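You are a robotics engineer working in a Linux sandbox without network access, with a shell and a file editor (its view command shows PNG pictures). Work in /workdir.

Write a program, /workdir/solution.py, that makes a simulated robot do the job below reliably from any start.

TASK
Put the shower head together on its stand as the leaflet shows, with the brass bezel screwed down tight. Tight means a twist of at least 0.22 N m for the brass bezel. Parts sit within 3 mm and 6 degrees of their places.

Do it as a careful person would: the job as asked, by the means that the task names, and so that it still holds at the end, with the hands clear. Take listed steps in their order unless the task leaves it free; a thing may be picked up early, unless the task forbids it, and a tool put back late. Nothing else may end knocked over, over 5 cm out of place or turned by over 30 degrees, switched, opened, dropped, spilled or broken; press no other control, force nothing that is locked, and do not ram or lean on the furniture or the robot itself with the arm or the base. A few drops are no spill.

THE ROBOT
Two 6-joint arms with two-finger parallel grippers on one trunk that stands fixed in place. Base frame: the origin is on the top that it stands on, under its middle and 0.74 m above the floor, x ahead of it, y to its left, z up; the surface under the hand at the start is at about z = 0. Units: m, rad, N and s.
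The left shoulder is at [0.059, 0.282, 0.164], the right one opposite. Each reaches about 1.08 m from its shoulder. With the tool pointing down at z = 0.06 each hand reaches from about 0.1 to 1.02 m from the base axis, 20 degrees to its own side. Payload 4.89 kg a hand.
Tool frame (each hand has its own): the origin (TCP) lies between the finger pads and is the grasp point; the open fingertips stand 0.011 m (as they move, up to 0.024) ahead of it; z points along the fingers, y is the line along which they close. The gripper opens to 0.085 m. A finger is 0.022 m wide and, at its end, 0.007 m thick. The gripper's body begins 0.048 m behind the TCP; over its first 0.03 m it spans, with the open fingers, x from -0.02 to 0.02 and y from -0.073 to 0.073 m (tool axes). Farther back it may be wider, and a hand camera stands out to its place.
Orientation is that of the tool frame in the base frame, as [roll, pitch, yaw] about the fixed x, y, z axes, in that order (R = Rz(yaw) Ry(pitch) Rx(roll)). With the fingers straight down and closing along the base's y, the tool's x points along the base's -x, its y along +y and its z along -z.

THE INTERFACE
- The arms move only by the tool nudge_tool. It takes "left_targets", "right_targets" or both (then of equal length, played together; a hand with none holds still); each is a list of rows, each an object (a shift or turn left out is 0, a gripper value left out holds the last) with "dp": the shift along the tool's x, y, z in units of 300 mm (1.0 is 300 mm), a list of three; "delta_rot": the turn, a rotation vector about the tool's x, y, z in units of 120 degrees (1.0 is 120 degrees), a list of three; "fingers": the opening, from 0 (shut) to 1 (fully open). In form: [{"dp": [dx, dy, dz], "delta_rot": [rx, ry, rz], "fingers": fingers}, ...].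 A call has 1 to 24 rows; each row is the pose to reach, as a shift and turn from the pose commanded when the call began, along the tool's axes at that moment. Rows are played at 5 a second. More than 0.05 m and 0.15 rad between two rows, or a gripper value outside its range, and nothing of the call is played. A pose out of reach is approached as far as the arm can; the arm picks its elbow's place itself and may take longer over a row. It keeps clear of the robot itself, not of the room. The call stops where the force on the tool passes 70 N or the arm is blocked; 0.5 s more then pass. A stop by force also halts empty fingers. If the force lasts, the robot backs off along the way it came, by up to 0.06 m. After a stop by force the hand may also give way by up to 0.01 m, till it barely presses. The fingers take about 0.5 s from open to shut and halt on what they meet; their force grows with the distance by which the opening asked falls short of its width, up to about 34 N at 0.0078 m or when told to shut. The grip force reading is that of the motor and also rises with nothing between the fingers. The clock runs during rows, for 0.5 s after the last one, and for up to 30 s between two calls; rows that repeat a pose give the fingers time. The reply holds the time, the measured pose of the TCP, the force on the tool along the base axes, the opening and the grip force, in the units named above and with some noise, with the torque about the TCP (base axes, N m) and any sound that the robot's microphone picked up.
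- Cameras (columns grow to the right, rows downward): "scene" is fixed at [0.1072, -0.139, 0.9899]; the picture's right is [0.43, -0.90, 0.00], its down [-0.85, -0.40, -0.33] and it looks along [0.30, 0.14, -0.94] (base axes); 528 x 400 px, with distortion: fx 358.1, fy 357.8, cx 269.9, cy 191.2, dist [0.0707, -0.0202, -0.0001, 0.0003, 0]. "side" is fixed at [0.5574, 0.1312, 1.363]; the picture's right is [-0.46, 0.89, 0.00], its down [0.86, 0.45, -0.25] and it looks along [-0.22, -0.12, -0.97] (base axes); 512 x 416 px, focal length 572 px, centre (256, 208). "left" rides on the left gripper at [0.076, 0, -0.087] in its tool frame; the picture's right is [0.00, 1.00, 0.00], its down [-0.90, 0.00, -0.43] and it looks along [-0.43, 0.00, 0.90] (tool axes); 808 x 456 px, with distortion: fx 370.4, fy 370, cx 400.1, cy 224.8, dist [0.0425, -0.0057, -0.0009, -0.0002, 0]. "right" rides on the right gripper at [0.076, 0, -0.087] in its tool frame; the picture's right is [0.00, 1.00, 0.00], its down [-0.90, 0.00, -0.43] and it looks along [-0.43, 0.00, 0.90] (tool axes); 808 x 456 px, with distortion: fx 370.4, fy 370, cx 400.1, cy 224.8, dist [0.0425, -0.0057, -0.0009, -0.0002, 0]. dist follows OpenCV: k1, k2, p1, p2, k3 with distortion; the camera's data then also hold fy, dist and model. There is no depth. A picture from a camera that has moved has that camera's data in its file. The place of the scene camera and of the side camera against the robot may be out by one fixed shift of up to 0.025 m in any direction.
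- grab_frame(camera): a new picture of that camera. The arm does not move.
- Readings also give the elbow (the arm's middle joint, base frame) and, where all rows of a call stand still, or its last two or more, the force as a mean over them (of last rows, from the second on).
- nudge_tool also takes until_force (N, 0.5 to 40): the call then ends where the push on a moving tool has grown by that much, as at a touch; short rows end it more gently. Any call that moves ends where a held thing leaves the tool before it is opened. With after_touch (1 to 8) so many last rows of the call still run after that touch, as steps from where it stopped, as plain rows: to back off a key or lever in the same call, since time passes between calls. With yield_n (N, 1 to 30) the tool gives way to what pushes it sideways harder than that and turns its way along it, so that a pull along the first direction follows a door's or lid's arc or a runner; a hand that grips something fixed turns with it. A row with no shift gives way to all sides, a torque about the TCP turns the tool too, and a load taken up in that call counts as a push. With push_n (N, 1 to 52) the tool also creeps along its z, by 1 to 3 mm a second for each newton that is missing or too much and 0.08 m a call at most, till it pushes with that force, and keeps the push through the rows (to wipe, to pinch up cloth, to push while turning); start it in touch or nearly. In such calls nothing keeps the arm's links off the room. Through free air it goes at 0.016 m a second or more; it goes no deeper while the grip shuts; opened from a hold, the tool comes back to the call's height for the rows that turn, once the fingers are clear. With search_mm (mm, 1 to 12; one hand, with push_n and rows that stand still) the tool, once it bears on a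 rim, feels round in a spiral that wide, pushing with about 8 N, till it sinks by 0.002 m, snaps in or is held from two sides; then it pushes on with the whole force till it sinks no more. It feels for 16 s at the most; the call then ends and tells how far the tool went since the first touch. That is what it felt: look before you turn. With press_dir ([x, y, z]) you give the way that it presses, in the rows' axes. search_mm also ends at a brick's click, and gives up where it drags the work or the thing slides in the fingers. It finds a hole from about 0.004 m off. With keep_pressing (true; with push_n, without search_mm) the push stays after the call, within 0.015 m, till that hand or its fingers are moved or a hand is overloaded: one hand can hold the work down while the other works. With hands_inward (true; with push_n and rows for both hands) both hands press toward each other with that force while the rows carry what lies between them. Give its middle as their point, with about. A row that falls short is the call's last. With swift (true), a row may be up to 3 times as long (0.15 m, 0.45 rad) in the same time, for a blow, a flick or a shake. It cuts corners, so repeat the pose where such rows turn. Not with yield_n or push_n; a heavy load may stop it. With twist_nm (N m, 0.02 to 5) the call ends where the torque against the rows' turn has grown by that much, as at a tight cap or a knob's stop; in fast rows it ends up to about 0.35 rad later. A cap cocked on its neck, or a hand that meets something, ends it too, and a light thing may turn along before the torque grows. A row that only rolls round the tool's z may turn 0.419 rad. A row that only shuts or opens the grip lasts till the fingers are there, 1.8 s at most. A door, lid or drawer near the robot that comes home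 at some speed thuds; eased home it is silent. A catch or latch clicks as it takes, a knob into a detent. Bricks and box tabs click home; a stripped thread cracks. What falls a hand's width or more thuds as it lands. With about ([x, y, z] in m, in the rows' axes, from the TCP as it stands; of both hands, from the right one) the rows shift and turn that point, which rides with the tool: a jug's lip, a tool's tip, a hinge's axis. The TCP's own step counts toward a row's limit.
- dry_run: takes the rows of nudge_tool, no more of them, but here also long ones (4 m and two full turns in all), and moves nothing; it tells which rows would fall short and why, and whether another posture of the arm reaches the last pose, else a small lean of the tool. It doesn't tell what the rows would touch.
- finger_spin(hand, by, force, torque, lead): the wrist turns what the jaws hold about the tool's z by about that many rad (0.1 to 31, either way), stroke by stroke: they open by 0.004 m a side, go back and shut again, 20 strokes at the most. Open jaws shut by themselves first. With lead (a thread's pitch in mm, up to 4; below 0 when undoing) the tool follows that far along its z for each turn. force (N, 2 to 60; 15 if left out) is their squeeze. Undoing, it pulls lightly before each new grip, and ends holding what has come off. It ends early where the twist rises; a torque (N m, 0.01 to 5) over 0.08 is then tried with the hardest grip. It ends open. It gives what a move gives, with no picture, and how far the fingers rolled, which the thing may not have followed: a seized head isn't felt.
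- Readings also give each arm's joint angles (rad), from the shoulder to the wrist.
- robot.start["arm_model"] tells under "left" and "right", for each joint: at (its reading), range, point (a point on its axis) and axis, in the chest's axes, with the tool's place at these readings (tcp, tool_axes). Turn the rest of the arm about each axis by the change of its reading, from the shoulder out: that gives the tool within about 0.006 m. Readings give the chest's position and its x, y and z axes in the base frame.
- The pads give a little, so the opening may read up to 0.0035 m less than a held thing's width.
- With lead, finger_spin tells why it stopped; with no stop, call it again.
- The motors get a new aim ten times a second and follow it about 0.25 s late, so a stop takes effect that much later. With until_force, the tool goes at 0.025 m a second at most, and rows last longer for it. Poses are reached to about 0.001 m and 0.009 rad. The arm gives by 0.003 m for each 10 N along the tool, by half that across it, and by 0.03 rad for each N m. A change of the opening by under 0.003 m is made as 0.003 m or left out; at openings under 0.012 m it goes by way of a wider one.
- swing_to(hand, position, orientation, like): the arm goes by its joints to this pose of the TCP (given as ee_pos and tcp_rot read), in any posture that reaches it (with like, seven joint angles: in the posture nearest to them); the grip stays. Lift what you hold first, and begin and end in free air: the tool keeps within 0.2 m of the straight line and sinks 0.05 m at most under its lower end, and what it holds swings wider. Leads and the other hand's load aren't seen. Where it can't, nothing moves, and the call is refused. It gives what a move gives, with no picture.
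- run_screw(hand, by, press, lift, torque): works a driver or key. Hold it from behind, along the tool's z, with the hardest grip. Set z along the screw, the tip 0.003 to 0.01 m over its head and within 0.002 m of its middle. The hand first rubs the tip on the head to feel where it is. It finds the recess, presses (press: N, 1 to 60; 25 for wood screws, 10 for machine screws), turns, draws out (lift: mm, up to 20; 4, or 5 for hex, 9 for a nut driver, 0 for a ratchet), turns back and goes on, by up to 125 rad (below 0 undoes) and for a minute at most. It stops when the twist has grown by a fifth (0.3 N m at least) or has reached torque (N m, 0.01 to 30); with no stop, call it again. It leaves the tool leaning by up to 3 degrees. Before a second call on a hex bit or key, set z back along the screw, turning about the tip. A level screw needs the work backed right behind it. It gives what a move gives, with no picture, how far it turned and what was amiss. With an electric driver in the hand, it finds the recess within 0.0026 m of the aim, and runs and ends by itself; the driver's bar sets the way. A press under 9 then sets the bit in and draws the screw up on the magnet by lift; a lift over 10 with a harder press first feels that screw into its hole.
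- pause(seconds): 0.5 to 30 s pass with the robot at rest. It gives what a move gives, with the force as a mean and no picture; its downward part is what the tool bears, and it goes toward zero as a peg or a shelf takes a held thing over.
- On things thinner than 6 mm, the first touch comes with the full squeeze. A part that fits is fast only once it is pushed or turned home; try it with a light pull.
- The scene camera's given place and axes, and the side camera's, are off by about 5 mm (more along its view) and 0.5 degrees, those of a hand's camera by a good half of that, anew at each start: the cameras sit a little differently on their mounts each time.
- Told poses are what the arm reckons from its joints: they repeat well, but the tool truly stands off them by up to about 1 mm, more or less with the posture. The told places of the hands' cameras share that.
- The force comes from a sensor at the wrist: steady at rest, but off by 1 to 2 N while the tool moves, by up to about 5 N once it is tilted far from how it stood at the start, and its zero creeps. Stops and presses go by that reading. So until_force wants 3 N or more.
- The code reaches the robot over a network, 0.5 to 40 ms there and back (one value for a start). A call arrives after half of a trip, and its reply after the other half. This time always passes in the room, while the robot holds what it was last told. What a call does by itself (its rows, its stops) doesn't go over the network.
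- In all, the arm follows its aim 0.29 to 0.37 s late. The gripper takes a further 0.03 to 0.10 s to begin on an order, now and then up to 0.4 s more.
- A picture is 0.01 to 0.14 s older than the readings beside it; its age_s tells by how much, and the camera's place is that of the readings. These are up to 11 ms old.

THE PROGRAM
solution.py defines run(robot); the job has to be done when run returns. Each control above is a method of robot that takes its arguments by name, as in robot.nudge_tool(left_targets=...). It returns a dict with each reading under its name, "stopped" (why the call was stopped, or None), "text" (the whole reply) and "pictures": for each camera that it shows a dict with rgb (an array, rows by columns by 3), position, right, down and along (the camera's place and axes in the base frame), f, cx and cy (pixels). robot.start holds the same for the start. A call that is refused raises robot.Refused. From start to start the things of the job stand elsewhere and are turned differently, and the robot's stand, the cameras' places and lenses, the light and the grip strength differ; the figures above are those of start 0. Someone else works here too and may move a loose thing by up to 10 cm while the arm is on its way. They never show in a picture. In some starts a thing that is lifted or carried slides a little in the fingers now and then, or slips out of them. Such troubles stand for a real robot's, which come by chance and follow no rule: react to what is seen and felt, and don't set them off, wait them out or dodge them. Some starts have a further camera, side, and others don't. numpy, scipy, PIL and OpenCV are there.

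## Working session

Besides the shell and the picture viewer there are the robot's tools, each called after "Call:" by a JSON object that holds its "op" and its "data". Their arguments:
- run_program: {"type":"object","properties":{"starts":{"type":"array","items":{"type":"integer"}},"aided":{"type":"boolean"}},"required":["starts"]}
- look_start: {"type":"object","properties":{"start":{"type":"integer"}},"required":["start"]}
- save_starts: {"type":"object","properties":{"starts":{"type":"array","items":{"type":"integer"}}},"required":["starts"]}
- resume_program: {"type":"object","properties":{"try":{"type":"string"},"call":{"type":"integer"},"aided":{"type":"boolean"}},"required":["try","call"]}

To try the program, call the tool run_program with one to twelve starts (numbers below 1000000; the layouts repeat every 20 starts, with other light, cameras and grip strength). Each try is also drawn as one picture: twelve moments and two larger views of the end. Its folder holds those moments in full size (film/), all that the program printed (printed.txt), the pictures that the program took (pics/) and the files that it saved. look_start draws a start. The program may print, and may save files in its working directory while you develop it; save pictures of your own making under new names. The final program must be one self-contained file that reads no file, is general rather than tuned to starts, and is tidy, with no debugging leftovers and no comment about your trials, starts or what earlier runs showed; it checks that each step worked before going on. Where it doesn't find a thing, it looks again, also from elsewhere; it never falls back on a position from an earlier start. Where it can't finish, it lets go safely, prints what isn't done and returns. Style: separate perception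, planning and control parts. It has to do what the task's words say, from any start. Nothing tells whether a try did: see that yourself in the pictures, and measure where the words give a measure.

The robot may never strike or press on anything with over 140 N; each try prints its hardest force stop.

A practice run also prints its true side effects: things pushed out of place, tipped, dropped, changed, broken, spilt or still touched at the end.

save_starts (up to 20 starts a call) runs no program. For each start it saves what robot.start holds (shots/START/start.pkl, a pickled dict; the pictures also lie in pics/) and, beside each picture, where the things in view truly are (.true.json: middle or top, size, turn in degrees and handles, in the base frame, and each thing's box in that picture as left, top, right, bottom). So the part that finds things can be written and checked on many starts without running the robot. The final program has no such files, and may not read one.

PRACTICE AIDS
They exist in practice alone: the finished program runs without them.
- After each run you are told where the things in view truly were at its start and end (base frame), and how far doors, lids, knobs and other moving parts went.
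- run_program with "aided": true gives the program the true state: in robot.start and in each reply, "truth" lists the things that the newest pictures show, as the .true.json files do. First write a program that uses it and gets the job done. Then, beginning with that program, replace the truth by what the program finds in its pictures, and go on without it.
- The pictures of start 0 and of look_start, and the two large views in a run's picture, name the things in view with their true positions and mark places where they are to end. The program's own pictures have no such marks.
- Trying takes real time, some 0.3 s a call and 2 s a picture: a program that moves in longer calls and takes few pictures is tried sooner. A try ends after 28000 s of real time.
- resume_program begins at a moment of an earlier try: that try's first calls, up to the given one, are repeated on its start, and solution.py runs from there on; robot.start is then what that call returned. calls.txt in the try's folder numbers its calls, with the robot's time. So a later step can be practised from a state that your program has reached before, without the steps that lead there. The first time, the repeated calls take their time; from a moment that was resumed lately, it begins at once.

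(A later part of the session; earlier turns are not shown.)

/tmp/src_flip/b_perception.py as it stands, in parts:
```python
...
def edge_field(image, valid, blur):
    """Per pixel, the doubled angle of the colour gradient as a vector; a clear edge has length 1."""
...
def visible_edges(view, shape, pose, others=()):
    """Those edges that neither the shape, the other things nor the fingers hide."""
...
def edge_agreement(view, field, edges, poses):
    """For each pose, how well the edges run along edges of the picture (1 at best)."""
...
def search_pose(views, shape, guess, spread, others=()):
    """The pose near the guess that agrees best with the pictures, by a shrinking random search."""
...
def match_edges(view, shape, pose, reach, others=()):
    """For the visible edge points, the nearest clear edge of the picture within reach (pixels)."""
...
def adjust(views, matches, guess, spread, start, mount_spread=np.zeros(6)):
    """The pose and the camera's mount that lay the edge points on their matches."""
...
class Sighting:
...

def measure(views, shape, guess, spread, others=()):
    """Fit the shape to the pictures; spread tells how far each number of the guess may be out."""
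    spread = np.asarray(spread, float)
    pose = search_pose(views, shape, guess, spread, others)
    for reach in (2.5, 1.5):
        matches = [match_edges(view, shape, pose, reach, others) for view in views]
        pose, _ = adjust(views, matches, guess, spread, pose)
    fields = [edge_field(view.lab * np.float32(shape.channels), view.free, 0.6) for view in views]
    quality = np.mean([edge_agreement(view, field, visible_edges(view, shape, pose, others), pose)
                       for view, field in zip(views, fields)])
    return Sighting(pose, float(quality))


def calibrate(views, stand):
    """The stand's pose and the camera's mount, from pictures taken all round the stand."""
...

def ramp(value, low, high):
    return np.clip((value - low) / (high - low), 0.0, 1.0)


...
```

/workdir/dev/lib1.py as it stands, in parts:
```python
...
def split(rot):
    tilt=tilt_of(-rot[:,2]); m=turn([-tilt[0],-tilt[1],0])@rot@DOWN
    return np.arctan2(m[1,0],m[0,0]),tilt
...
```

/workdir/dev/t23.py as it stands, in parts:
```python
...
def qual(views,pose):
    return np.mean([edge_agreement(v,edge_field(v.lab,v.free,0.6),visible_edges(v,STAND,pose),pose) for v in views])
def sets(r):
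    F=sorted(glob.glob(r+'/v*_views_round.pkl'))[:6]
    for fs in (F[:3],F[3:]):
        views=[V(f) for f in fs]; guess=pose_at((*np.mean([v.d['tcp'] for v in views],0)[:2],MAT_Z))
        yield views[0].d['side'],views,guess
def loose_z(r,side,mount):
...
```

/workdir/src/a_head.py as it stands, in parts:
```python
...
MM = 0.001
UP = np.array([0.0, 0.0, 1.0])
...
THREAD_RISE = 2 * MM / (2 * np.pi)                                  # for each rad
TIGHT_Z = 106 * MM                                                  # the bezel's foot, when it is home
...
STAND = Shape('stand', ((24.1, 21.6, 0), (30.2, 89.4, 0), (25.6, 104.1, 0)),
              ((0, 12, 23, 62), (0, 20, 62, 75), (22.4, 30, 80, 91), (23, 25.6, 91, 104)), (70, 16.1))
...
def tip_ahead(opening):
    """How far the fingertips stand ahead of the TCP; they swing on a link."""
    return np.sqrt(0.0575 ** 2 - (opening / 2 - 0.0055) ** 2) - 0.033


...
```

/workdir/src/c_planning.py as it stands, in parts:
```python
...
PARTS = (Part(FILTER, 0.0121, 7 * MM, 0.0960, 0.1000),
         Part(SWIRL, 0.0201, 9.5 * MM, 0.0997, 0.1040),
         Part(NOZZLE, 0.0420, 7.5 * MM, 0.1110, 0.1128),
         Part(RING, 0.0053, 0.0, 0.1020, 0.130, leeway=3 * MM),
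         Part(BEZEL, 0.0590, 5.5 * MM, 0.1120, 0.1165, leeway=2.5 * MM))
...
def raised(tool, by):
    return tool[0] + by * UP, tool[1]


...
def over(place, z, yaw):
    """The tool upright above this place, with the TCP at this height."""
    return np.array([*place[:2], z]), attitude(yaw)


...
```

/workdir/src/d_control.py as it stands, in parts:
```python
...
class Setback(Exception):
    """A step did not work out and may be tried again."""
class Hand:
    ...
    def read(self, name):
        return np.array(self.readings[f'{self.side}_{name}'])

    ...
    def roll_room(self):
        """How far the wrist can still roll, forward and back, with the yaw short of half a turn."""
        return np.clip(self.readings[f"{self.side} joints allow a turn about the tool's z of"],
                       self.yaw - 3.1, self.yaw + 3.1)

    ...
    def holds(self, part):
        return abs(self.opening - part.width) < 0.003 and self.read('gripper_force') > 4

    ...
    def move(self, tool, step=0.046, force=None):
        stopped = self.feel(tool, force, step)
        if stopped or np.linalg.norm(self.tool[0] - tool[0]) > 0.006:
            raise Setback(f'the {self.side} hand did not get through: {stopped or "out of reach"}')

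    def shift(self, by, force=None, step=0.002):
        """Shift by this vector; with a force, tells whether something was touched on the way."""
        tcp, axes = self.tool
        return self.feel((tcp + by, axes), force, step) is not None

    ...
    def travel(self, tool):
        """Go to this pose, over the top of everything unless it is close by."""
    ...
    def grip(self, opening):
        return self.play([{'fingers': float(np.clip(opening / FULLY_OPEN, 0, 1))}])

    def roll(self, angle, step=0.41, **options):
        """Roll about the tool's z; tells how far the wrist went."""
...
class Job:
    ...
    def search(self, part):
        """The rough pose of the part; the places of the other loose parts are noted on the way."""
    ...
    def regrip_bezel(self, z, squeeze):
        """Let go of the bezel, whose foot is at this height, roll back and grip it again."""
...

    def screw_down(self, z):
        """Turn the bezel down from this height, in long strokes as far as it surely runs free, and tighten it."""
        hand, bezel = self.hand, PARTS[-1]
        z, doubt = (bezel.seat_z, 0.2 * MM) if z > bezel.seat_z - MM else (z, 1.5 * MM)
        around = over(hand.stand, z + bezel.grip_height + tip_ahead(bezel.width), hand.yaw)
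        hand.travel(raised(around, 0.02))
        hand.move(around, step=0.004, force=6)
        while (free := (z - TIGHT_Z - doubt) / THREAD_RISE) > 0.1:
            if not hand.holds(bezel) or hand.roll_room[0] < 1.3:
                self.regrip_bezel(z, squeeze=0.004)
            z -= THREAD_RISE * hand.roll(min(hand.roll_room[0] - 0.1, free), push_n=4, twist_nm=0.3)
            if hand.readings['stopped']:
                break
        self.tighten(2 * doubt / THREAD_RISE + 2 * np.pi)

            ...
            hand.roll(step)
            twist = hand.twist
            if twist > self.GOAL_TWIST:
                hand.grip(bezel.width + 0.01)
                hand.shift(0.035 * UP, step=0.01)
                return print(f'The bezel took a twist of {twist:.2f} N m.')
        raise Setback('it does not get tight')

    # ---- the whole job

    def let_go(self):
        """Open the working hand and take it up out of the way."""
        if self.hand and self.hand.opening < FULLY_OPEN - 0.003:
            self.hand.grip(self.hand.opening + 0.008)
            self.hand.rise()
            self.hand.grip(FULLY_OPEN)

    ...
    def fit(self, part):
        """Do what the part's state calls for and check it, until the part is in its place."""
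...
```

```bash
cd /workdir/dev && cat > t24.py <<'P'
from t23 import *
import sys
R=sorted(glob.glob('/workdir/runs/080_*')+glob.glob('/workdir/runs/060_*')+glob.glob('/workdir/runs/047_*')+glob.glob('/workdir/runs/050_*'))[int(sys.argv[1])::2]
for r in R:
    for side,views,guess in sets(r):
        out=[]
        for depth in (0,-0.007,0.007,None):
            for v in views: v.mount=np.array([0,0,depth,0,0,0.]) if depth is not None else best[2]
            pose,mount=calibrate(views,guess if depth is not None else best[1]); out.append((qual(views,pose),pose,mount)); best=max(out,key=lambda o:o[0])
        print(r[-12:],side[0],'q',np.array([o[0] for o in out]),'mz',np.array([o[2][2]*1e3 for o in out]).round(1),'dxy',np.array([np.linalg.norm((o[1]-best[1])[:2])*1e3 for o in out]).round(1),'z0',loose_z(r,side,out[0][2]).round(1),'zb',loose_z(r,side,best[2]).round(1),flush=True)
P
export OMP_NUM_THREADS=1 OPENBLAS_NUM_THREADS=1; (python3 t24.py 0 > /tmp/c0.txt & python3 t24.py 1 > /tmp/c1.txt; wait); cat /tmp/c0.txt /tmp/c1.txt | sort
```

```text
047_start200 l q [0.72 0.72 0.72 0.72] mz [-5.5 -5.5 -5.5 -5.6] dxy [0. 0. 0. 0.] z0 [-0.4 -0.4] zb [-0.4 -0.4]
047_start200 r q [0.78 0.78 0.78 0.78] mz [2.2 2.2 2.2 2.2] dxy [0. 0. 0. 0.] z0 [-0.1] zb [-0.1]
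047_start201 l q [0.85 0.78 0.85 0.85] mz [5.8 2.9 5.8 5.8] dxy [0.  0.5 0.  0. ] z0 [-0.3 -0.3] zb [-0.3 -0.3]
047_start201 r q [0.73 0.73 0.73 0.73] mz [-5.1 -5.1 -5.2 -5. ] dxy [0. 0. 0. 0.] z0 [-0.5 -0.1] zb [-0.5 -0.1]
047_start202 l q [0.77 0.77 0.77 0.77] mz [0.4 0.4 0.4 0.6] dxy [0. 0. 0. 0.] z0 [-0.3 -0.5] zb [-0.3 -0.5]
047_start202 r q [0.76 0.76 0.76 0.76] mz [1. 1. 1. 1.] dxy [0. 0. 0. 0.] z0 [-0.4  0.2] zb [-0.4  0.1]
047_start203 l q [0.79 0.79 0.79 0.79] mz [-2.2 -2.2 -2.2 -2.1] dxy [0.  0.1 0.  0.1] z0 [-0.2 -0.4] zb [-0.2 -0.4]
047_start203 r q [0.85 0.85 0.85 0.85] mz [0.9 0.9 0.9 1. ] dxy [0. 0. 0. 0.] z0 [-0.7 -0.4] zb [-0.9 -0.4]
047_start204 l q [0.72 0.72 0.72 0.72] mz [-3.7 -3.7 -3.7 -3.7] dxy [0. 0. 0. 0.] z0 [-0.2 -0. ] zb [-0.2 -0. ]
047_start204 r q [0.76 0.76 0.76 0.76] mz [0.1 0.1 0.1 0.1] dxy [0. 0. 0. 0.] z0 [-0.1  0.3] zb [-0.1  0.3]
047_start205 l q [0.81 0.81 0.81 0.82] mz [-3.2 -3.2 -3.2 -3.2] dxy [0. 0. 0. 0.] z0 [-0.6 -0.3] zb [-0.5 -0.3]
047_start205 r q [0.76 0.76 0.76 0.76] mz [-10.2 -10.2 -10.2 -10.2] dxy [0. 0. 0. 0.] z0 [0.1] zb [0.1]
047_start206 l q [0.82 0.82 0.82 0.82] mz [2.9 2.9 2.9 2.9] dxy [0. 0. 0. 0.] z0 [-0.1 -0.2] zb [-0.  -0.2]
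047_start206 r q [0.79 0.79 0.79 0.79] mz [-2.6 -2.6 -2.6 -2.3] dxy [0. 0. 0. 0.] z0 [-0.2 -0.2] zb [-0.2 -0.2]
047_start207 l q [0.78 0.78 0.78 0.78] mz [-3.7 -3.7 -3.7 -3.5] dxy [0.  0.  0.  0.1] z0 [-0.6 -0.6] zb [-0.6 -0.6]
047_start207 r q [0.77 0.77 0.77 0.77] mz [-2.2 -2.2 -2.2 -2.1] dxy [0. 0. 0. 0.] z0 [-0.8  0. ] zb [-0.8 -0.1]
047_start208 l q [0.71 0.71 0.71 0.71] mz [-5.8 -5.8 -5.8 -5.6] dxy [0. 0. 0. 0.] z0 [-0.6] zb [-0.8]
047_start208 r q [0.77 0.77 0.77 0.77] mz [2.  2.  2.  2.1] dxy [0. 0. 0. 0.] z0 [-0.1 -0.3] zb [-0.1 -0.3]
047_start209 l q [0.86 0.86 0.86 0.86] mz [1.9 1.9 1.9 1.9] dxy [0. 0. 0. 0.] z0 [-0.] zb [-0.]
047_start209 r q [0.84 0.84 0.84 0.84] mz [-4.1 -4.1 -4.1 -4.1] dxy [0. 0. 0. 0.] z0 [-0.3 -0.2] zb [-0.4 -0.3]
047_start210 l q [0.84 0.84 0.84 0.84] mz [1.3 1.3 1.3 1.6] dxy [0.  0.  0.  0.2] z0 [-0.8 -0.7] zb [-0.8 -0.7]
047_start210 r q [0.65 0.65 0.65 0.65] mz [-1.8 -1.8 -1.8 -1.7] dxy [0. 0. 0. 0.] z0 [-0.3 -0.2] zb [-0.4 -0.2]
047_start211 l q [0.79 0.79 0.79 0.79] mz [-5.1 -5.2 -5.1 -5.1] dxy [0.  0.1 0.  0.1] z0 [-0.7 -0.4] zb [-0.7 -0.3]
047_start211 r q [0.82 0.82 0.82 0.82] mz [0.6 0.6 0.6 0.7] dxy [0. 0. 0. 0.] z0 [-1.1  0.3] zb [-1.1  0.3]
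050_start212 l q [0.78 0.78 0.78 0.78] mz [-2.6 -2.6 -2.6 -2.4] dxy [0. 0. 0. 0.] z0 [-0.8 -0.2] zb [-0.8 -0.2]
050_start212 r q [0.81 0.77 0.81 0.81] mz [6.1 3.1 6.1 6.2] dxy [0.  0.4 0.  0. ] z0 [-0.3 -0. ] zb [-0.3 -0. ]
050_start213 l q [0.68 0.68 0.68 0.68] mz [0.7 0.7 0.7 0.7] dxy [0. 0. 0. 0.] z0 [0.2] zb [0.3]
050_start213 r q [0.82 0.82 0.82 0.82] mz [-0.9 -0.9 -0.9 -0.9] dxy [0. 0. 0. 0.] z0 [ 0.1 -0.4] zb [ 0.  -0.4]
050_start214 l q [0.79 0.79 0.79 0.79] mz [-5.5 -5.5 -5.5 -5.5] dxy [0. 0. 0. 0.] z0 [-0.4 -0.4] zb [-0.4 -0.4]
050_start214 r q [0.82 0.82 0.82 0.82] mz [-6.2 -6.2 -6.2 -6. ] dxy [0. 0. 0. 0.] z0 [-0.4  0. ] zb [-0.4  0. ]
050_start215 l q [0.81 0.81 0.81 0.81] mz [2.9 2.9 2.9 3. ] dxy [0. 0. 0. 0.] z0 [-1.  -0.3] zb [-0.9 -0.3]
050_start215 r q [0.81 0.81 0.81 0.81] mz [-2.4 -2.5 -2.4 -2.3] dxy [0. 0. 0. 0.] z0 [-0.2  0. ] zb [-0.2  0. ]
050_start216 l q [0.72 0.62 0.72 0.72] mz [ 1.2 -2.5  1.2  1.2] dxy [0.  0.1 0.  0. ] z0 [-0.5 -0.5] zb [-0.5 -0.5]
050_start216 r q [0.82 0.82 0.82 0.82] mz [-1.3 -1.3 -1.3 -1.3] dxy [0. 0. 0. 0.] z0 [0.3] zb [0.3]
050_start217 l q [0.8 0.8 0.8 0.8] mz [-1.4 -1.4 -1.4 -1.4] dxy [0.1 0.1 0.1 0. ] z0 [-0.8  0.6] zb [-0.7  0.4]
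050_start217 r q [0.78 0.78 0.78 0.78] mz [3.3 3.3 3.3 3.5] dxy [0. 0. 0. 0.] z0 [0.2 0.4] zb [-0.   0.1]
050_start218 l q [0.77 0.77 0.77 0.77] mz [-1.2 -1.2 -1.2 -1.2] dxy [0.1 0.1 0.1 0. ] z0 [-0.2 -0.3] zb [-0.1 -0.3]
050_start218 r q [0.77 0.77 0.77 0.77] mz [-0.6 -0.6 -0.6 -0.5] dxy [0. 0. 0. 0.] z0 [-0.4  0.2] zb [-0.5  0.1]
050_start219 l q [0.71 0.71 0.71 0.71] mz [-5.  -5.  -5.  -4.8] dxy [0. 0. 0. 0.] z0 [-0.8 -1. ] zb [-1.  -1.1]
050_start219 r q [0.79 0.79 0.79 0.79] mz [0.1 0.1 0.1 0.3] dxy [0. 0. 0. 0.] z0 [-0.7 -0.3] zb [-1.  -0.5]
050_start226 l q [0.75 0.75 0.75 0.75] mz [-2.4 -2.4 -2.4 -2.4] dxy [0. 0. 0. 0.] z0 [-0.1 -0.3] zb [-0.2 -0.4]
050_start226 r q [0.86 0.86 0.86 0.86] mz [-5.9 -5.9 -5.9 -5.8] dxy [0. 0. 0. 0.] z0 [-0.2 -0.4] zb [-0.1 -0.3]
050_start230 l q [0.75 0.75 0.75 0.75] mz [1.1 1.1 1.1 1.1] dxy [0. 0. 0. 0.] z0 [-0.7 -0.5] zb [-0.7 -0.5]
050_start230 r q [0.78 0.78 0.78 0.78] mz [-4.9 -4.9 -4.9 -4.9] dxy [0. 0. 0. 0.] z0 [-0.3  0.3] zb [-0.3  0.3]
060_start240 l q [0.72 0.72 0.72 0.72] mz [1.2 1.2 1.2 1.3] dxy [0. 0. 0. 0.] z0 [-0.2 -0. ] zb [-0.2 -0. ]
060_start240 r q [0.71 0.71 0.71 0.71] mz [-1.9 -1.9 -1.9 -1.8] dxy [0. 0. 0. 0.] z0 [-0.1] zb [-0.1]
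060_start241 l q [0.81 0.81 0.81 0.81] mz [-0.4 -0.4 -0.4 -0.3] dxy [0. 0. 0. 0.] z0 [-0.1 -0.1] zb [-0.2 -0.1]
060_start241 r q [0.7 0.7 0.7 0.7] mz [-1.2 -1.2 -1.2 -0.9] dxy [0. 0. 0. 0.] z0 [-0.6 -0.5] zb [-1.  -0.7]
060_start242 l q [0.84 0.84 0.84 0.84] mz [1.6 1.6 1.6 1.5] dxy [0. 0. 0. 0.] z0 [-0.2  0.3] zb [-0.2  0.3]
060_start242 r q [0.86 0.86 0.86 0.86] mz [0.7 0.7 0.7 0.7] dxy [0. 0. 0. 0.] z0 [-0.3  0.4] zb [-0.3  0.4]
060_start243 l q [0.79 0.69 0.79 0.79] mz [6.4 2.2 6.4 6.5] dxy [0.  0.9 0.  0.1] z0 [-0.7  0.1] zb [-0.7  0.1]
060_start243 r q [0.83 0.83 0.83 0.83] mz [-1.9 -1.9 -1.9 -1.8] dxy [0. 0. 0. 0.] z0 [-0.2 -0.2] zb [-0.2 -0.2]
060_start244 l q [0.83 0.83 0.83 0.83] mz [-0.9 -0.9 -0.9 -0.8] dxy [0.1 0.1 0.1 0. ] z0 [-0.7 -0.9] zb [-0.8 -1. ]
060_start244 r q [0.78 0.78 0.78 0.78] mz [-0.9 -0.9 -0.9 -0.9] dxy [0. 0. 0. 0.] z0 [-0.1 -0.1] zb [-0.1 -0.2]
060_start245 l q [0.87 0.87 0.87 0.87] mz [2.3 2.3 2.3 2.3] dxy [0.1 0.  0.1 0. ] z0 [-0.5 -0.2] zb [-0.5 -0.2]
060_start245 r q [0.82 0.74 0.82 0.82] mz [1.7 0.7 1.7 1.7] dxy [0.  0.1 0.  0. ] z0 [0.4] zb [0.4]
060_start246 l q [0.78 0.78 0.78 0.78] mz [-1.5 -1.5 -1.5 -1.6] dxy [0. 0. 0. 0.] z0 [-0.1 -0.1] zb [-0.  -0.1]
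060_start246 r q [0.67 0.67 0.67 0.67] mz [-0.9 -0.9 -0.9 -0.9] dxy [0. 0. 0. 0.] z0 [-0.1 -0.1] zb [-0.  0.]
060_start247 l q [0.84 0.84 0.84 0.84] mz [-4.2 -4.2 -4.2 -4.1] dxy [0. 0. 0. 0.] z0 [-0.   0.2] zb [-0.   0.1]
060_start247 r q [0.85 0.85 0.85 0.85] mz [-0.4 -0.4 -0.5 -0.4] dxy [0. 0. 0. 0.] z0 [-0.3] zb [-0.2]
060_start248 l q [0.73 0.73 0.73 0.73] mz [1.7 1.7 1.7 1.7] dxy [0. 0. 0. 0.] z0 [0.3 0.1] zb [0.3 0.1]
060_start248 r q [0.81 0.81 0.81 0.81] mz [2.7 2.7 2.7 2.9] dxy [0. 0. 0. 0.] z0 [-0.4 -0. ] zb [-0.6 -0.2]
060_start249 l q [0.75 0.75 0.75 0.75] mz [3.4 3.4 3.4 3.5] dxy [0. 0. 0. 0.] z0 [-0.3 -0.3] zb [-0.4 -0.4]
060_start249 r q [0.84 0.75 0.84 0.84] mz [6.3 2.2 6.3 6.4] dxy [0. 1. 0. 0.] z0 [-0.4 -0.2] zb [-0.4 -0.2]
060_start250 l q [0.78 0.78 0.78 0.78] mz [0.8 0.8 0.8 0.7] dxy [0. 0. 0. 0.] z0 [-0.2 -0.1] zb [-0.  0.]
060_start250 r q [0.72 0.72 0.72 0.72] mz [-5.8 -5.8 -5.8 -5.7] dxy [0. 0. 0. 0.] z0 [-0.3  0.7] zb [-0.3  0.6]
060_start251 l q [0.77 0.71 0.77 0.77] mz [ 1.7 -2.   1.7  1.7] dxy [0.  0.3 0.  0. ] z0 [-0.4 -0.3] zb [-0.4 -0.3]
060_start251 r q [0.66 0.66 0.66 0.66] mz [-3.5 -3.5 -3.5 -3.3] dxy [0. 0. 0. 0.] z0 [-0.3 -0.4] zb [-0.4 -0.6]
080_start253 l q [0.66 0.67 0.73 0.73] mz [5.6 5.2 9.  8.9] dxy [1.  0.1 0.1 0. ] z0 [3.1 3.1] zb [0.3 0.3]
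080_start253 r q [0.79 0.79 0.79 0.79] mz [2.9 2.9 2.9 2.9] dxy [0. 0. 0. 0.] z0 [0.1 0.2] zb [0.1 0.2]
080_start264 l q [0.74 0.74 0.74 0.74] mz [-0.1 -0.1 -0.1  0. ] dxy [0.  0.  0.  0.1] z0 [-0.6 -0.7] zb [-0.6 -0.6]
080_start264 r q [0.81 0.81 0.81 0.81] mz [3.8 3.8 3.8 3.7] dxy [0. 0. 0. 0.] z0 [0.1 0.8] zb [0.1 0.8]
080_start265 l q [0.65 0.65 0.65 0.65] mz [-1.7 -1.7 -1.6 -1.3] dxy [0.  0.  0.  0.1] z0 [-0.8 -0.4] zb [-0.8 -0.4]
080_start265 r q [0.67 0.57 0.67 0.67] mz [ 2.7 -1.3  2.7  2.6] dxy [0.  1.1 0.  0. ] z0 [0.] zb [-0.]
080_start266 l q [0.81 0.81 0.81 0.81] mz [3.  2.9 3.  3. ] dxy [0. 0. 0. 0.] z0 [-0.4 -0.2] zb [-0.3 -0.1]
080_start266 r q [0.82 0.82 0.82 0.82] mz [-3.8 -3.8 -3.8 -3.8] dxy [0. 0. 0. 0.] z0 [ 0.3 -0.1] zb [ 0.3 -0.1]
080_start267 l q [0.75 0.75 0.75 0.75] mz [1.3 1.3 1.3 1.4] dxy [0. 0. 0. 0.] z0 [-0.5  0.2] zb [-0.5  0.2]
080_start267 r q [0.84 0.75 0.84 0.84] mz [ 5.4 -0.9  5.4  5.7] dxy [0.  0.8 0.  0. ] z0 [-0.4] zb [-0.7]
080_start268 l q [0.83 0.83 0.83 0.83] mz [-0.6 -0.6 -0.5 -0.4] dxy [0.1 0.1 0.1 0. ] z0 [-0.5] zb [-0.7]
080_start268 r q [0.71 0.71 0.71 0.71] mz [-4.2 -4.2 -4.2 -4.2] dxy [0. 0. 0. 0.] z0 [-0.3 -0.1] zb [-0.4 -0.2]
080_start269 l q [0.8  0.8  0.8  0.81] mz [2.3 2.3 2.3 2.2] dxy [0. 0. 0. 0.] z0 [-0.4] zb [-0.3]
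080_start269 r q [0.83 0.83 0.83 0.83] mz [-0.6 -0.6 -0.6 -0.6] dxy [0. 0. 0. 0.] z0 [-0.5 -0.6] zb [-0.5 -0.6]
080_start270 l q [0.7  0.65 0.7  0.7 ] mz [ 1.5 -2.2  1.5  1.5] dxy [0.  0.1 0.  0. ] z0 [-0.4  0.2] zb [-0.4  0.2]
080_start270 r q [0.7 0.7 0.7 0.7] mz [0.1 0.1 0.1 0. ] dxy [0. 0. 0. 0.] z0 [-0.4  0.8] zb [-0.4  0.9]
080_start271 l q [0.66 0.66 0.66 0.66] mz [-4.2 -4.2 -4.2 -4.2] dxy [0. 0. 0. 0.] z0 [-0.5] zb [-0.5]
080_start271 r q [0.77 0.77 0.77 0.77] mz [-2.8 -2.8 -2.8 -2.9] dxy [0. 0. 0. 0.] z0 [-0.4  0.1] zb [-0.3  0.2]
080_start272 l q [0.68 0.68 0.68 0.68] mz [4.4 4.4 4.4 4.5] dxy [0. 0. 0. 0.] z0 [-0.2 -0.3] zb [-0.4 -0.4]
080_start272 r q [0.69 0.69 0.69 0.69] mz [-3.8 -3.8 -3.8 -3.7] dxy [0. 0. 0. 0.] z0 [-0.6 -0. ] zb [-0.6  0. ]
080_start273 l q [0.73 0.73 0.73 0.73] mz [-4. -4. -4. -4.] dxy [0. 0. 0. 0.] z0 [-0.5] zb [-0.4]
080_start273 r q [0.67 0.67 0.67 0.68] mz [-6.1 -6.1 -6.1 -6.1] dxy [0. 0. 0. 0.] z0 [0.2 0. ] zb [0.2 0. ]
080_start274 l q [0.86 0.76 0.86 0.86] mz [ 3.2 -0.5  3.2  3.2] dxy [0. 1. 0. 0.] z0 [-0.3 -0.4] zb [-0.3 -0.5]
080_start274 r q [0.83 0.83 0.83 0.83] mz [-3.4 -3.4 -3.4 -3.2] dxy [0.1 0.1 0.  0. ] z0 [0.3] zb [0.1]
```

```bash
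cd /workdir && python3 - <<'P'
p='src/b_perception.py'; s=open(p).read()
a=s.index("def measure(views"); b=s.index("def ramp(")
s=s[:a]+'''def sighting_at(views, shape, pose, others=()):
    """This pose, with how well the shape's edges there agree with the pictures."""
    fields = [edge_field(view.lab * np.float32(shape.channels), view.free, 0.6) for view in views]
    quality = np.mean([edge_agreement(view, field, visible_edges(view, shape, pose, others), pose)
                       for view, field in zip(views, fields)])
    return Sighting(pose, float(quality))


def measure(views, shape, guess, spread, others=()):
    """Fit the shape to the pictures; spread tells how far each number of the guess may be out."""
    spread = np.asarray(spread, float)
    pose = search_pose(views, shape, guess, spread, others)
    for reach in (2.5, 1.5):
        matches = [match_edges(view, shape, pose, reach, others) for view in views]
        pose, _ = adjust(views, matches, guess, spread, pose)
    return sighting_at(views, shape, pose, others)


def fit_mount(views, stand, mount):
    """From these guesses, a sighting of the stand and the camera's mount that suit all the pictures."""
    for view in views:
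        view.mount = mount
    poses = [measure([view], STAND, stand, (0.004, 0.004, 0.003, 0, 0, 0.02)).pose for view in views]
    matches = [match_edges(view, STAND, pose, 2.0) for view, pose in zip(views, poses)]
    spread, mount_spread = np.array([0.01, 0.01, 0.0005, 0, 0, 0.05]), np.repeat([0.003, 0.005], 3)
    pose = stand
    for _ in range(3):
        pose, mount = adjust(views, matches, stand, spread, pose, mount_spread)
        for view in views:
            view.mount = mount
        matches = [match_edges(view, STAND, pose, 1.5) for view in views]
    return sighting_at(views, STAND, pose), mount


def calibrate(views, stand):
    """The stand's pose and the camera's mount, from pictures taken all round the stand.

    The stand's edges lie close together, so the fit is begun with the camera at several depths.
    """
    fits = [fit_mount(views, stand, np.array([0, 0, depth, 0, 0, 0])) for depth in (-0.007, 0.0, 0.007)]
    seen, mount = max(fits, key=lambda fit: fit[0].quality)
    return seen.pose, mount


'''+s[b:]
open(p,'w').write(s)
P
cd dev && python3 - <<'P'
from t23 import *
r='/workdir/runs/080_start253'
for side,views,guess in sets(r):
    t=time.time(); pose,mount=calibrate(views,guess); print(side,pose*1e3,mount*1e3,time.time()-t,loose_z(r,side,mount))
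P
cd .. && grep -n -B2 -A12 'EVT lowered swirl insert 112.1' runs/080_start253/printed.txt | cut -c1-170 | head -30; grep -h 'measure.*foot of' runs/080_*/printed.txt | awk '{print}' | sed -e 's/.*q=//' | awk '{print $1}' | sort -n | awk '{a[NR]=$1} END {print NR, a[1], a[int(NR*0.05)], a[int(NR/2)]}'; grep -h 'measure.*foot of' runs/080_*/printed.txt | python3 -c "
import sys,re,numpy as np
v=np.array([[float(x) for x in re.search(r'vs guess \[([^\]]*)\]',l).group(1).split()] for l in sys.stdin]); d=np.hypot(v[:,0],v[:,1]); print(len(d),np.percentile(d,[50,80,90,95,100]))"
```

```text
left [234.67 -84.81  10.08   0.     0.    -9.48] [-2.79 -0.29  9.   -5.21 -4.46  6.93] 6.027689695358276 [0.16 0.26]
right [235.8  -85.66   9.95   0.     0.   -14.83] [-1.19 -1.1   2.89 -0.42 -9.92 14.26] 4.490768194198608 [0.13 0.2 ]
86-    108.8 r feel<move<settle n=1  p=[237.9 -85.5 156.3] yaw=0 F=[0.4 0.1 0. ] Tz=-0.02 w=19.1 
87-    110.9 r feel<shift<lower n=14 {'until_force': 4} p=[237.1 -85.3 146.7] yaw=0 F=[-0.2  0.   0.3] Tz=-0.03 w=19.1 ["stopped in row 8 (right hand): the force on the t
88:EVT lowered swirl insert 112.1
89-    111.9 r feel<move<carry n=2  p=[237.6 -85.5 180.3] yaw=0 F=[ 0.1  0.1 -0.3] Tz=0.00 w=19.1 
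90-    112.8 r feel<move<carry n=1  p=[237.7 -85.2 184.4] yaw=0 F=[ 0.4 -0.4 -0.3] Tz=-0.01 w=19.1 
91-  look v020_carry right t=113 real=169
92-  measure carry swirl insert q=0.65 [ 0.2371 -0.0859  0.1496] tilt [-0.1 -0. ] vs guess [-0.  -0.2 -0.3] truth []
93-  measure carry stand q=0.77 [ 0.2359 -0.0858  0.0099] tilt [0. 0.] vs guess [-1.4 -0.1  0. ] truth []
94-    114.6 r feel<move<lower n=3  p=[238.2 -84.9 157.4] yaw=-0 F=[ 0.1 -0.4  0.3] Tz=0.01 w=19.1 
95-    116.5 r feel<shift<lower n=14 {'until_force': 4} p=[238.2 -84.9 147.5] yaw=-0 F=[ 0.  -0.4  0. ] Tz=-0.03 w=19.1 ["stopped in row 7 (right hand): the force on the 
96-EVT lowered swirl insert 112.7
97-    117.6 r feel<move<carry n=2  p=[237.8 -85.  180.2] yaw=-0 F=[ 0.2 -0.1  0. ] Tz=0.00 w=19.1 
98-    118.5 r feel<move<carry n=1  p=[237.9 -84.8 184.9] yaw=0 F=[0.2 0.1 0.2] Tz=-0.02 w=19.1 
99-  look v021_carry right t=118 real=180
100-  measure carry swirl insert q=0.68 [ 0.2378 -0.0852  0.1503] tilt [ 0.1 -1.1] vs guess [0.6 0.4 0.3] truth []
98 0.51 0.53 0.70
98 [0.2236068  0.34282418 0.42426407 0.61656478 1.5       ]
```

```bash
cd /workdir && cp -r src /tmp/src_080 && python3 - <<'P'
p='src/d_control.py'; s=open(p).read()
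a=s.index("    def screw_down(self, z):"); b=s.index("    # ---- the whole job")
s=s[:a]+'''    def grip_flats(self):
        """Grip the nearly tight bezel hard where it is narrowest; across its corners the pads slip early."""
        hand, bezel = self.hand, PARTS[-1]
        self.regrip_bezel(TIGHT_Z, squeeze=0.008)
        for _ in range(3):
            if hand.opening > bezel.width:
                hand.grip(bezel.width + 0.01)
                hand.roll(0.14)
                hand.grip(bezel.width - 0.008)

    def screw_down(self, z):
        """Turn the bezel down from this height, in long strokes as far as it surely runs free, and tighten it."""
        hand, bezel = self.hand, PARTS[-1]
        counted = z > bezel.seat_z - MM       # from the top of the thread, the turns tell its height
        z, doubt = (bezel.seat_z, 0.2 * MM) if counted else (z, 1.5 * MM)
        around = over(hand.stand, z + bezel.grip_height + tip_ahead(bezel.width), hand.yaw)
        hand.travel(raised(around, 0.02))
        hand.move(around, step=0.004, force=6)
        while (free := (z - TIGHT_Z - doubt) / THREAD_RISE) > 0.1:
            if not hand.holds(bezel) or hand.roll_room[0] < 1.3:
                self.regrip_bezel(z, squeeze=0.004)
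            z -= THREAD_RISE * hand.roll(min(hand.roll_room[0] - 0.1, free), push_n=4, twist_nm=0.3)
            if hand.readings['stopped']:
                counted = False
                break
        self.tighten((z - TIGHT_Z) / THREAD_RISE if counted else 0.0, 2 * doubt / THREAD_RISE + 2 * np.pi)

    def tighten(self, free, most):
        """Turn the bezel by the free angle and on in steps, by most at the most; let go as soon as it is tight."""
        hand, bezel, step = self.hand, PARTS[-1], 0.2
        self.grip_flats()
        for angle in [free + step] + [step] * int(most / step):
            if not hand.holds(bezel) or hand.roll_room[0] < angle + 0.1:
                self.regrip_bezel(TIGHT_Z, squeeze=0.008)
            hand.roll(angle)
            twist = hand.twist
            if twist > self.GOAL_TWIST:
                hand.grip(bezel.width + 0.01)
                hand.shift(0.035 * UP, step=0.01)
                return print(f'The bezel took a twist of {twist:.2f} N m.')
        raise Setback('it does not get tight')

'''+s[b:]
open(p,'w').write(s)
P
dev/build.sh shim
```

```text
1307 solution.py
```

Call:
{"op": "run_program", "data": {"starts": [275,276,277,278,279,280,281,282,283,284,285,286]}}

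```text
start 275: the program ran to its end; ended at 348 s after 233 calls; force stops 0; side effects: none; picture: runs/081_start275/film.png
truly, at the start (base frame, m): filter screen middle [0.263, 0.18, 0.019], turned -141.0 degrees; swirl insert middle [0.445, 0.189, 0.018], turned 3.0 degrees; nozzle plate middle [0.407, -0.019, 0.018], turned 156.0 degrees; sealing ring middle [0.265, -0.14, 0.021], turned -90.0 degrees; brass bezel middle [0.426, -0.139, 0.018], turned 80.0 degrees; shower head leaflet middle [0.603, 0.037, 0.133], turned -86.0 degrees; shower head shell middle [0.285, 0.065, 0.062], turned -90.0 degrees; shower head board middle [0.32, 0.065, 0.011], turned -90.0 degrees
truly, at the end (base frame, m): filter screen middle [0.285, 0.064, 0.105], turned -140.0 degrees; swirl insert middle [0.285, 0.064, 0.108], turned 3.0 degrees; nozzle plate middle [0.285, 0.065, 0.118], turned 156.0 degrees; sealing ring middle [0.286, 0.064, 0.104], turned -90.0 degrees; brass bezel middle [0.285, 0.065, 0.113], turned 72.0 degrees

start 276: the program ran to its end; ended at 356 s after 233 calls; force stops 0; side effects: none; picture: runs/081_start276/film.png
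truly, at the start (base frame, m): filter screen middle [0.395, 0.246, 0.019], turned -73.0 degrees; swirl insert middle [0.446, 0.099, 0.018], turned -73.0 degrees; nozzle plate middle [0.338, 0.135, 0.018], turned -11.0 degrees; sealing ring middle [0.315, -0.19, 0.021], turned -90.0 degrees; brass bezel middle [0.492, -0.028, 0.018], turned -48.0 degrees; shower head leaflet middle [0.674, 0.08, 0.133], turned -91.0 degrees; shower head shell middle [0.335, 0.015, 0.062], turned -90.0 degrees; shower head board middle [0.37, 0.015, 0.011], turned -90.0 degrees
truly, at the end (base frame, m): filter screen middle [0.335, 0.015, 0.105], turned -73.0 degrees; swirl insert middle [0.335, 0.015, 0.108], turned -73.0 degrees; nozzle plate middle [0.335, 0.016, 0.118], turned -11.0 degrees; sealing ring middle [0.335, 0.015, 0.104], turned -95.0 degrees; brass bezel middle [0.335, 0.015, 0.113], turned -50.0 degrees

start 277: the program ran to its end; ended at 351 s after 234 calls; force stops 0; side effects: none; picture: runs/081_start277/film.png
truly, at the start (base frame, m): filter screen middle [0.233, 0.171, 0.019], turned 115.0 degrees; swirl insert middle [0.361, 0.111, 0.018], turned 131.0 degrees; nozzle plate middle [0.485, 0.072, 0.018], turned 178.0 degrees; sealing ring middle [0.315, -0.24, 0.021], turned -90.0 degrees; brass bezel middle [0.495, -0.069, 0.018], turned 176.0 degrees; shower head leaflet middle [0.656, -0.072, 0.133], turned -94.0 degrees; shower head shell middle [0.335, -0.035, 0.062], turned -90.0 degrees; shower head board middle [0.37, -0.035, 0.011], turned -90.0 degrees
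truly, at the end (base frame, m): filter screen middle [0.335, -0.035, 0.105], turned 114.0 degrees; swirl insert middle [0.335, -0.035, 0.108], turned 132.0 degrees; nozzle plate middle [0.335, -0.035, 0.118], turned 180.0 degrees; sealing ring middle [0.335, -0.035, 0.104], turned -96.0 degrees; brass bezel middle [0.335, -0.035, 0.113], turned 165.0 degrees

start 278: the program ran to its end; ended at 400 s after 261 calls; force stops 0; side effects: none; picture: runs/081_start278/film.png
truly, at the start (base frame, m): filter screen middle [0.306, 0.357, 0.015], turned -168.0 degrees; swirl insert middle [0.506, -0.098, 0.018], turned 59.0 degrees; nozzle plate middle [0.474, 0.164, 0.018], turned 69.0 degrees; sealing ring middle [0.315, -0.14, 0.021], turned -90.0 degrees; brass bezel middle [0.493, 0.006, 0.018], turned 74.0 degrees; shower head leaflet middle [0.669, 0.088, 0.133], turned -88.0 degrees; shower head shell middle [0.335, 0.065, 0.062], turned -90.0 degrees; shower head board middle [0.37, 0.065, 0.011], turned -90.0 degrees
truly, at the end (base frame, m): filter screen middle [0.335, 0.065, 0.105], turned -176.0 degrees; swirl insert middle [0.335, 0.065, 0.108], turned 59.0 degrees; nozzle plate middle [0.335, 0.065, 0.118], turned 69.0 degrees; sealing ring middle [0.335, 0.065, 0.104], turned -88.0 degrees; brass bezel middle [0.335, 0.065, 0.113], turned 69.0 degrees

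start 279: the program ran to its end; ended at 469 s after 305 calls; force stops 0; side effects: none; picture: runs/081_start279/film.png
truly, at the start (base frame, m): filter screen middle [0.281, 0.192, 0.019], turned -38.0 degrees; swirl insert middle [0.315, 0.103, 0.018], turned -142.0 degrees; nozzle plate middle [0.407, -0.034, 0.018], turned -105.0 degrees; sealing ring middle [0.265, -0.24, 0.021], turned -90.0 degrees; brass bezel middle [0.392, -0.179, 0.018], turned -164.0 degrees; shower head leaflet middle [0.609, -0.125, 0.133], turned -89.0 degrees; shower head board middle [0.32, -0.035, 0.011], turned -90.0 degrees; shower head shell middle [0.285, -0.035, 0.062], turned -90.0 degrees
truly, at the end (base frame, m): filter screen middle [0.285, -0.036, 0.105], turned -39.0 degrees; swirl insert middle [0.285, -0.036, 0.108], turned -142.0 degrees; nozzle plate middle [0.285, -0.035, 0.118], turned -103.0 degrees; sealing ring middle [0.285, -0.036, 0.104], turned -89.0 degrees; brass bezel middle [0.285, -0.035, 0.113], turned -169.0 degrees

start 280: the program ran to its end; ended at 378 s after 257 calls; force stops 0; side effects: none; picture: runs/081_start280/film.png
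truly, at the start (base frame, m): filter screen middle [0.386, 0.235, 0.019], turned 125.0 degrees; swirl insert middle [0.469, 0.013, 0.018], turned -111.0 degrees; nozzle plate middle [0.386, 0.151, 0.018], turned 136.0 degrees; sealing ring middle [0.315, -0.24, 0.021], turned -90.0 degrees; brass bezel middle [0.459, -0.13, 0.018], turned -89.0 degrees; shower head leaflet middle [0.657, -0.076, 0.133], turned -95.0 degrees; shower head shell middle [0.335, -0.035, 0.062], turned -90.0 degrees; shower head board middle [0.37, -0.035, 0.011], turned -90.0 degrees
truly, at the end (base frame, m): filter screen middle [0.335, -0.035, 0.105], turned 125.0 degrees; swirl insert middle [0.335, -0.035, 0.108], turned -111.0 degrees; nozzle plate middle [0.335, -0.035, 0.118], turned 137.0 degrees; sealing ring middle [0.335, -0.036, 0.104], turned -92.0 degrees; brass bezel middle [0.335, -0.035, 0.113], turned -94.0 degrees

start 281: the program ran to its end; ended at 377 s after 251 calls; force stops 0; side effects: none; picture: runs/081_start281/film.png
truly, at the start (base frame, m): filter screen middle [0.222, 0.153, 0.019], turned 153.0 degrees; swirl insert middle [0.474, -0.098, 0.018], turned 103.0 degrees; nozzle plate middle [0.499, 0.096, 0.018], turned -142.0 degrees; sealing ring middle [0.315, -0.19, 0.021], turned -90.0 degrees; brass bezel middle [0.483, -0.192, 0.018], turned 136.0 degrees; shower head leaflet middle [0.668, 0.014, 0.133], turned -92.0 degrees; shower head shell middle [0.335, 0.015, 0.062], turned -90.0 degrees; shower head board middle [0.37, 0.015, 0.011], turned -90.0 degrees
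truly, at the end (base frame, m): filter screen middle [0.335, 0.015, 0.105], turned 158.0 degrees; swirl insert middle [0.335, 0.015, 0.108], turned 103.0 degrees; nozzle plate middle [0.335, 0.015, 0.118], turned -143.0 degrees; sealing ring middle [0.335, 0.016, 0.104], turned -91.0 degrees; brass bezel middle [0.335, 0.015, 0.113], turned 141.0 degrees

start 282: the program ran to its end; ended at 403 s after 265 calls; force stops 0; side effects: none; picture: runs/081_start282/film.png
truly, at the start (base frame, m): filter screen middle [0.273, 0.098, 0.019], turned -88.0 degrees; swirl insert middle [0.376, -0.158, 0.018], turned 45.0 degrees; nozzle plate middle [0.493, -0.002, 0.018], turned 51.0 degrees; sealing ring middle [0.315, -0.24, 0.021], turned -90.0 degrees; brass bezel middle [0.44, -0.25, 0.018], turned -90.0 degrees; shower head leaflet middle [0.657, -0.054, 0.133], turned -87.0 degrees; shower head shell middle [0.335, -0.035, 0.062], turned -90.0 degrees; shower head board middle [0.37, -0.035, 0.011], turned -90.0 degrees
truly, at the end (base frame, m): filter screen middle [0.336, -0.035, 0.105], turned -87.0 degrees; swirl insert middle [0.336, -0.035, 0.108], turned 45.0 degrees; nozzle plate middle [0.335, -0.035, 0.118], turned 51.0 degrees; sealing ring middle [0.335, -0.034, 0.104], turned -86.0 degrees; brass bezel middle [0.335, -0.035, 0.113], turned -95.0 degrees

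start 283: the program ran to its end; ended at 349 s after 244 calls; force stops 0; side effects: none; picture: runs/081_start283/film.png
truly, at the start (base frame, m): filter screen middle [0.177, 0.182, 0.019], turned 45.0 degrees; swirl insert middle [0.436, -0.001, 0.018], turned 161.0 degrees; nozzle plate middle [0.395, 0.173, 0.018], turned -61.0 degrees; sealing ring middle [0.265, -0.19, 0.021], turned -90.0 degrees; brass bezel middle [0.372, -0.132, 0.018], turned 155.0 degrees; shower head leaflet middle [0.621, -0.026, 0.133], turned -89.0 degrees; shower head shell middle [0.285, 0.015, 0.062], turned -90.0 degrees; shower head board middle [0.32, 0.015, 0.011], turned -90.0 degrees
truly, at the end (base frame, m): filter screen middle [0.285, 0.015, 0.105], turned 45.0 degrees; swirl insert middle [0.286, 0.015, 0.108], turned 161.0 degrees; nozzle plate middle [0.286, 0.015, 0.118], turned -60.0 degrees; sealing ring middle [0.286, 0.014, 0.104], turned -91.0 degrees; brass bezel middle [0.285, 0.015, 0.113], turned 149.0 degrees

start 284: the program ran to its end; ended at 466 s after 309 calls; force stops 0; side effects: none; picture: runs/081_start284/film.png
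truly, at the start (base frame, m): filter screen middle [0.268, 0.19, 0.019], turned 76.0 degrees; swirl insert middle [0.496, -0.047, 0.018], turned 43.0 degrees; nozzle plate middle [0.406, 0.207, 0.018], turned -21.0 degrees; sealing ring middle [0.315, -0.19, 0.021], turned -90.0 degrees; brass bezel middle [0.49, -0.159, 0.018], turned 122.0 degrees; shower head leaflet middle [0.657, -0.024, 0.133], turned -91.0 degrees
truly, at the end (base frame, m): filter screen middle [0.335, 0.015, 0.105], turned 76.0 degrees; swirl insert middle [0.336, 0.015, 0.108], turned 44.0 degrees; nozzle plate middle [0.336, 0.015, 0.118], turned -22.0 degrees; sealing ring middle [0.335, 0.015, 0.104], turned -75.0 degrees; brass bezel middle [0.335, 0.015, 0.113], turned 117.0 degrees

start 285: the program ran to its end; ended at 359 s after 233 calls; force stops 0; side effects: none; picture: runs/081_start285/film.png
truly, at the start (base frame, m): filter screen middle [0.264, 0.188, 0.019], turned -32.0 degrees; swirl insert middle [0.494, 0.076, 0.018], turned -18.0 degrees; nozzle plate middle [0.404, 0.175, 0.018], turned 171.0 degrees; sealing ring middle [0.315, -0.24, 0.021], turned -90.0 degrees; brass bezel middle [0.41, -0.249, 0.018], turned 99.0 degrees; shower head leaflet middle [0.657, -0.046, 0.133], turned -92.0 degrees; shower head shell middle [0.335, -0.035, 0.062], turned -90.0 degrees; shower head board middle [0.37, -0.035, 0.011], turned -90.0 degrees
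truly, at the end (base frame, m): filter screen middle [0.335, -0.035, 0.105], turned -32.0 degrees; swirl insert middle [0.335, -0.035, 0.108], turned -17.0 degrees; nozzle plate middle [0.335, -0.034, 0.118], turned 170.0 degrees; sealing ring middle [0.335, -0.035, 0.104], turned -96.0 degrees; brass bezel middle [0.335, -0.035, 0.113], turned 94.0 degrees

start 286: the program ran to its end; ended at 353 s after 244 calls; force stops 0; side effects: none; picture: runs/081_start286/film.png
truly, at the start (base frame, m): filter screen middle [0.234, 0.138, 0.019], turned 143.0 degrees; swirl insert middle [0.509, -0.002, 0.018], turned -170.0 degrees; nozzle plate middle [0.356, 0.202, 0.018], turned -118.0 degrees; sealing ring middle [0.315, -0.19, 0.021], turned -90.0 degrees; brass bezel middle [0.432, -0.152, 0.018], turned 165.0 degrees; shower head leaflet middle [0.666, 0.031, 0.133], turned -90.0 degrees; shower head board middle [0.37, 0.015, 0.011], turned -90.0 degrees; shower head shell middle [0.335, 0.015, 0.062], turned -90.0 degrees
truly, at the end (base frame, m): filter screen middle [0.336, 0.015, 0.105], turned 142.0 degrees; swirl insert middle [0.335, 0.015, 0.108], turned -168.0 degrees; nozzle plate middle [0.335, 0.015, 0.118], turned -119.0 degrees; sealing ring middle [0.335, 0.014, 0.104], turned -95.0 degrees; brass bezel middle [0.335, 0.015, 0.113], turned 158.0 degrees
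```

```bash
cd /workdir; ls; ls runs | tail -30; cat dev/build.sh; for r in runs/081*; do echo == $r; grep -E 'roll<tighten' $r/printed.txt | grep -o 'Tz=\S* w=\S*' | tr '\n' ';'; echo; grep -E 'took a twist|^(filter|swirl|nozzle|sealing|brass|Checking|Stopped|Traceback)' $r/printed.txt; done
```

```text
dev
pics
runs
shots
solution.py
src
start0
079_start147
079_start152
079_start226
079_start243
079_start249
079_start252
080_start253
080_start264
080_start265
080_start266
080_start267
080_start268
080_start269
080_start270
080_start271
080_start272
080_start273
080_start274
081_start275
081_start276
081_start277
081_start278
081_start279
081_start280
081_start281
081_start282
081_start283
081_start284
081_start285
081_start286
#!/bin/bash
cd /workdir; cat src/[a-d]_*.py > solution.py
for x in "$@"; do cat dev/$x.py >> solution.py; done
python3 -c "import ast;ast.parse(open('solution.py').read())" && wc -l solution.py
== runs/081_start275
Tz=0.96 w=58.3;
The bezel took a twist of 0.96 N m.
== runs/081_start276
Tz=0.41 w=58.4;
The bezel took a twist of 0.41 N m.
== runs/081_start277
Tz=0.13 w=58.8;Tz=0.77 w=58.5;
The bezel took a twist of 0.77 N m.
== runs/081_start278
Tz=0.78 w=59.3;
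filter screen: it is no longer where it was seen
The bezel took a twist of 0.78 N m.
== runs/081_start279
Tz=0.62 w=58.8;
sealing ring: the fingers do not hold it
The bezel took a twist of 0.62 N m.
== runs/081_start280
Tz=0.66 w=58.5;
The bezel took a twist of 0.66 N m.
== runs/081_start281
Tz=0.56 w=58.9;
brass bezel: the right hand did not get through: stopped in row 5 (right hand): the held thing left the tool; the commanded pose is now the measured one
The bezel took a twist of 0.56 N m.
== runs/081_start282
Tz=0.59 w=58.8;
sealing ring: the right hand did not get through: stopped in row 5 (right hand): the held thing left the tool; the commanded pose is now the measured one
The bezel took a twist of 0.59 N m.
== runs/081_start283
Tz=0.64 w=58.8;
The bezel took a twist of 0.64 N m.
== runs/081_start284
Tz=0.70 w=58.7;
sealing ring: the right hand did not get through: stopped in row 5 (right hand): the held thing left the tool; the commanded pose is now the measured one
The bezel took a twist of 0.70 N m.
== runs/081_start285
Tz=0.80 w=58.3;
The bezel took a twist of 0.80 N m.
== runs/081_start286
Tz=0.32 w=58.9;Tz=0.53 w=59.7;
The bezel took a twist of 0.53 N m.
```

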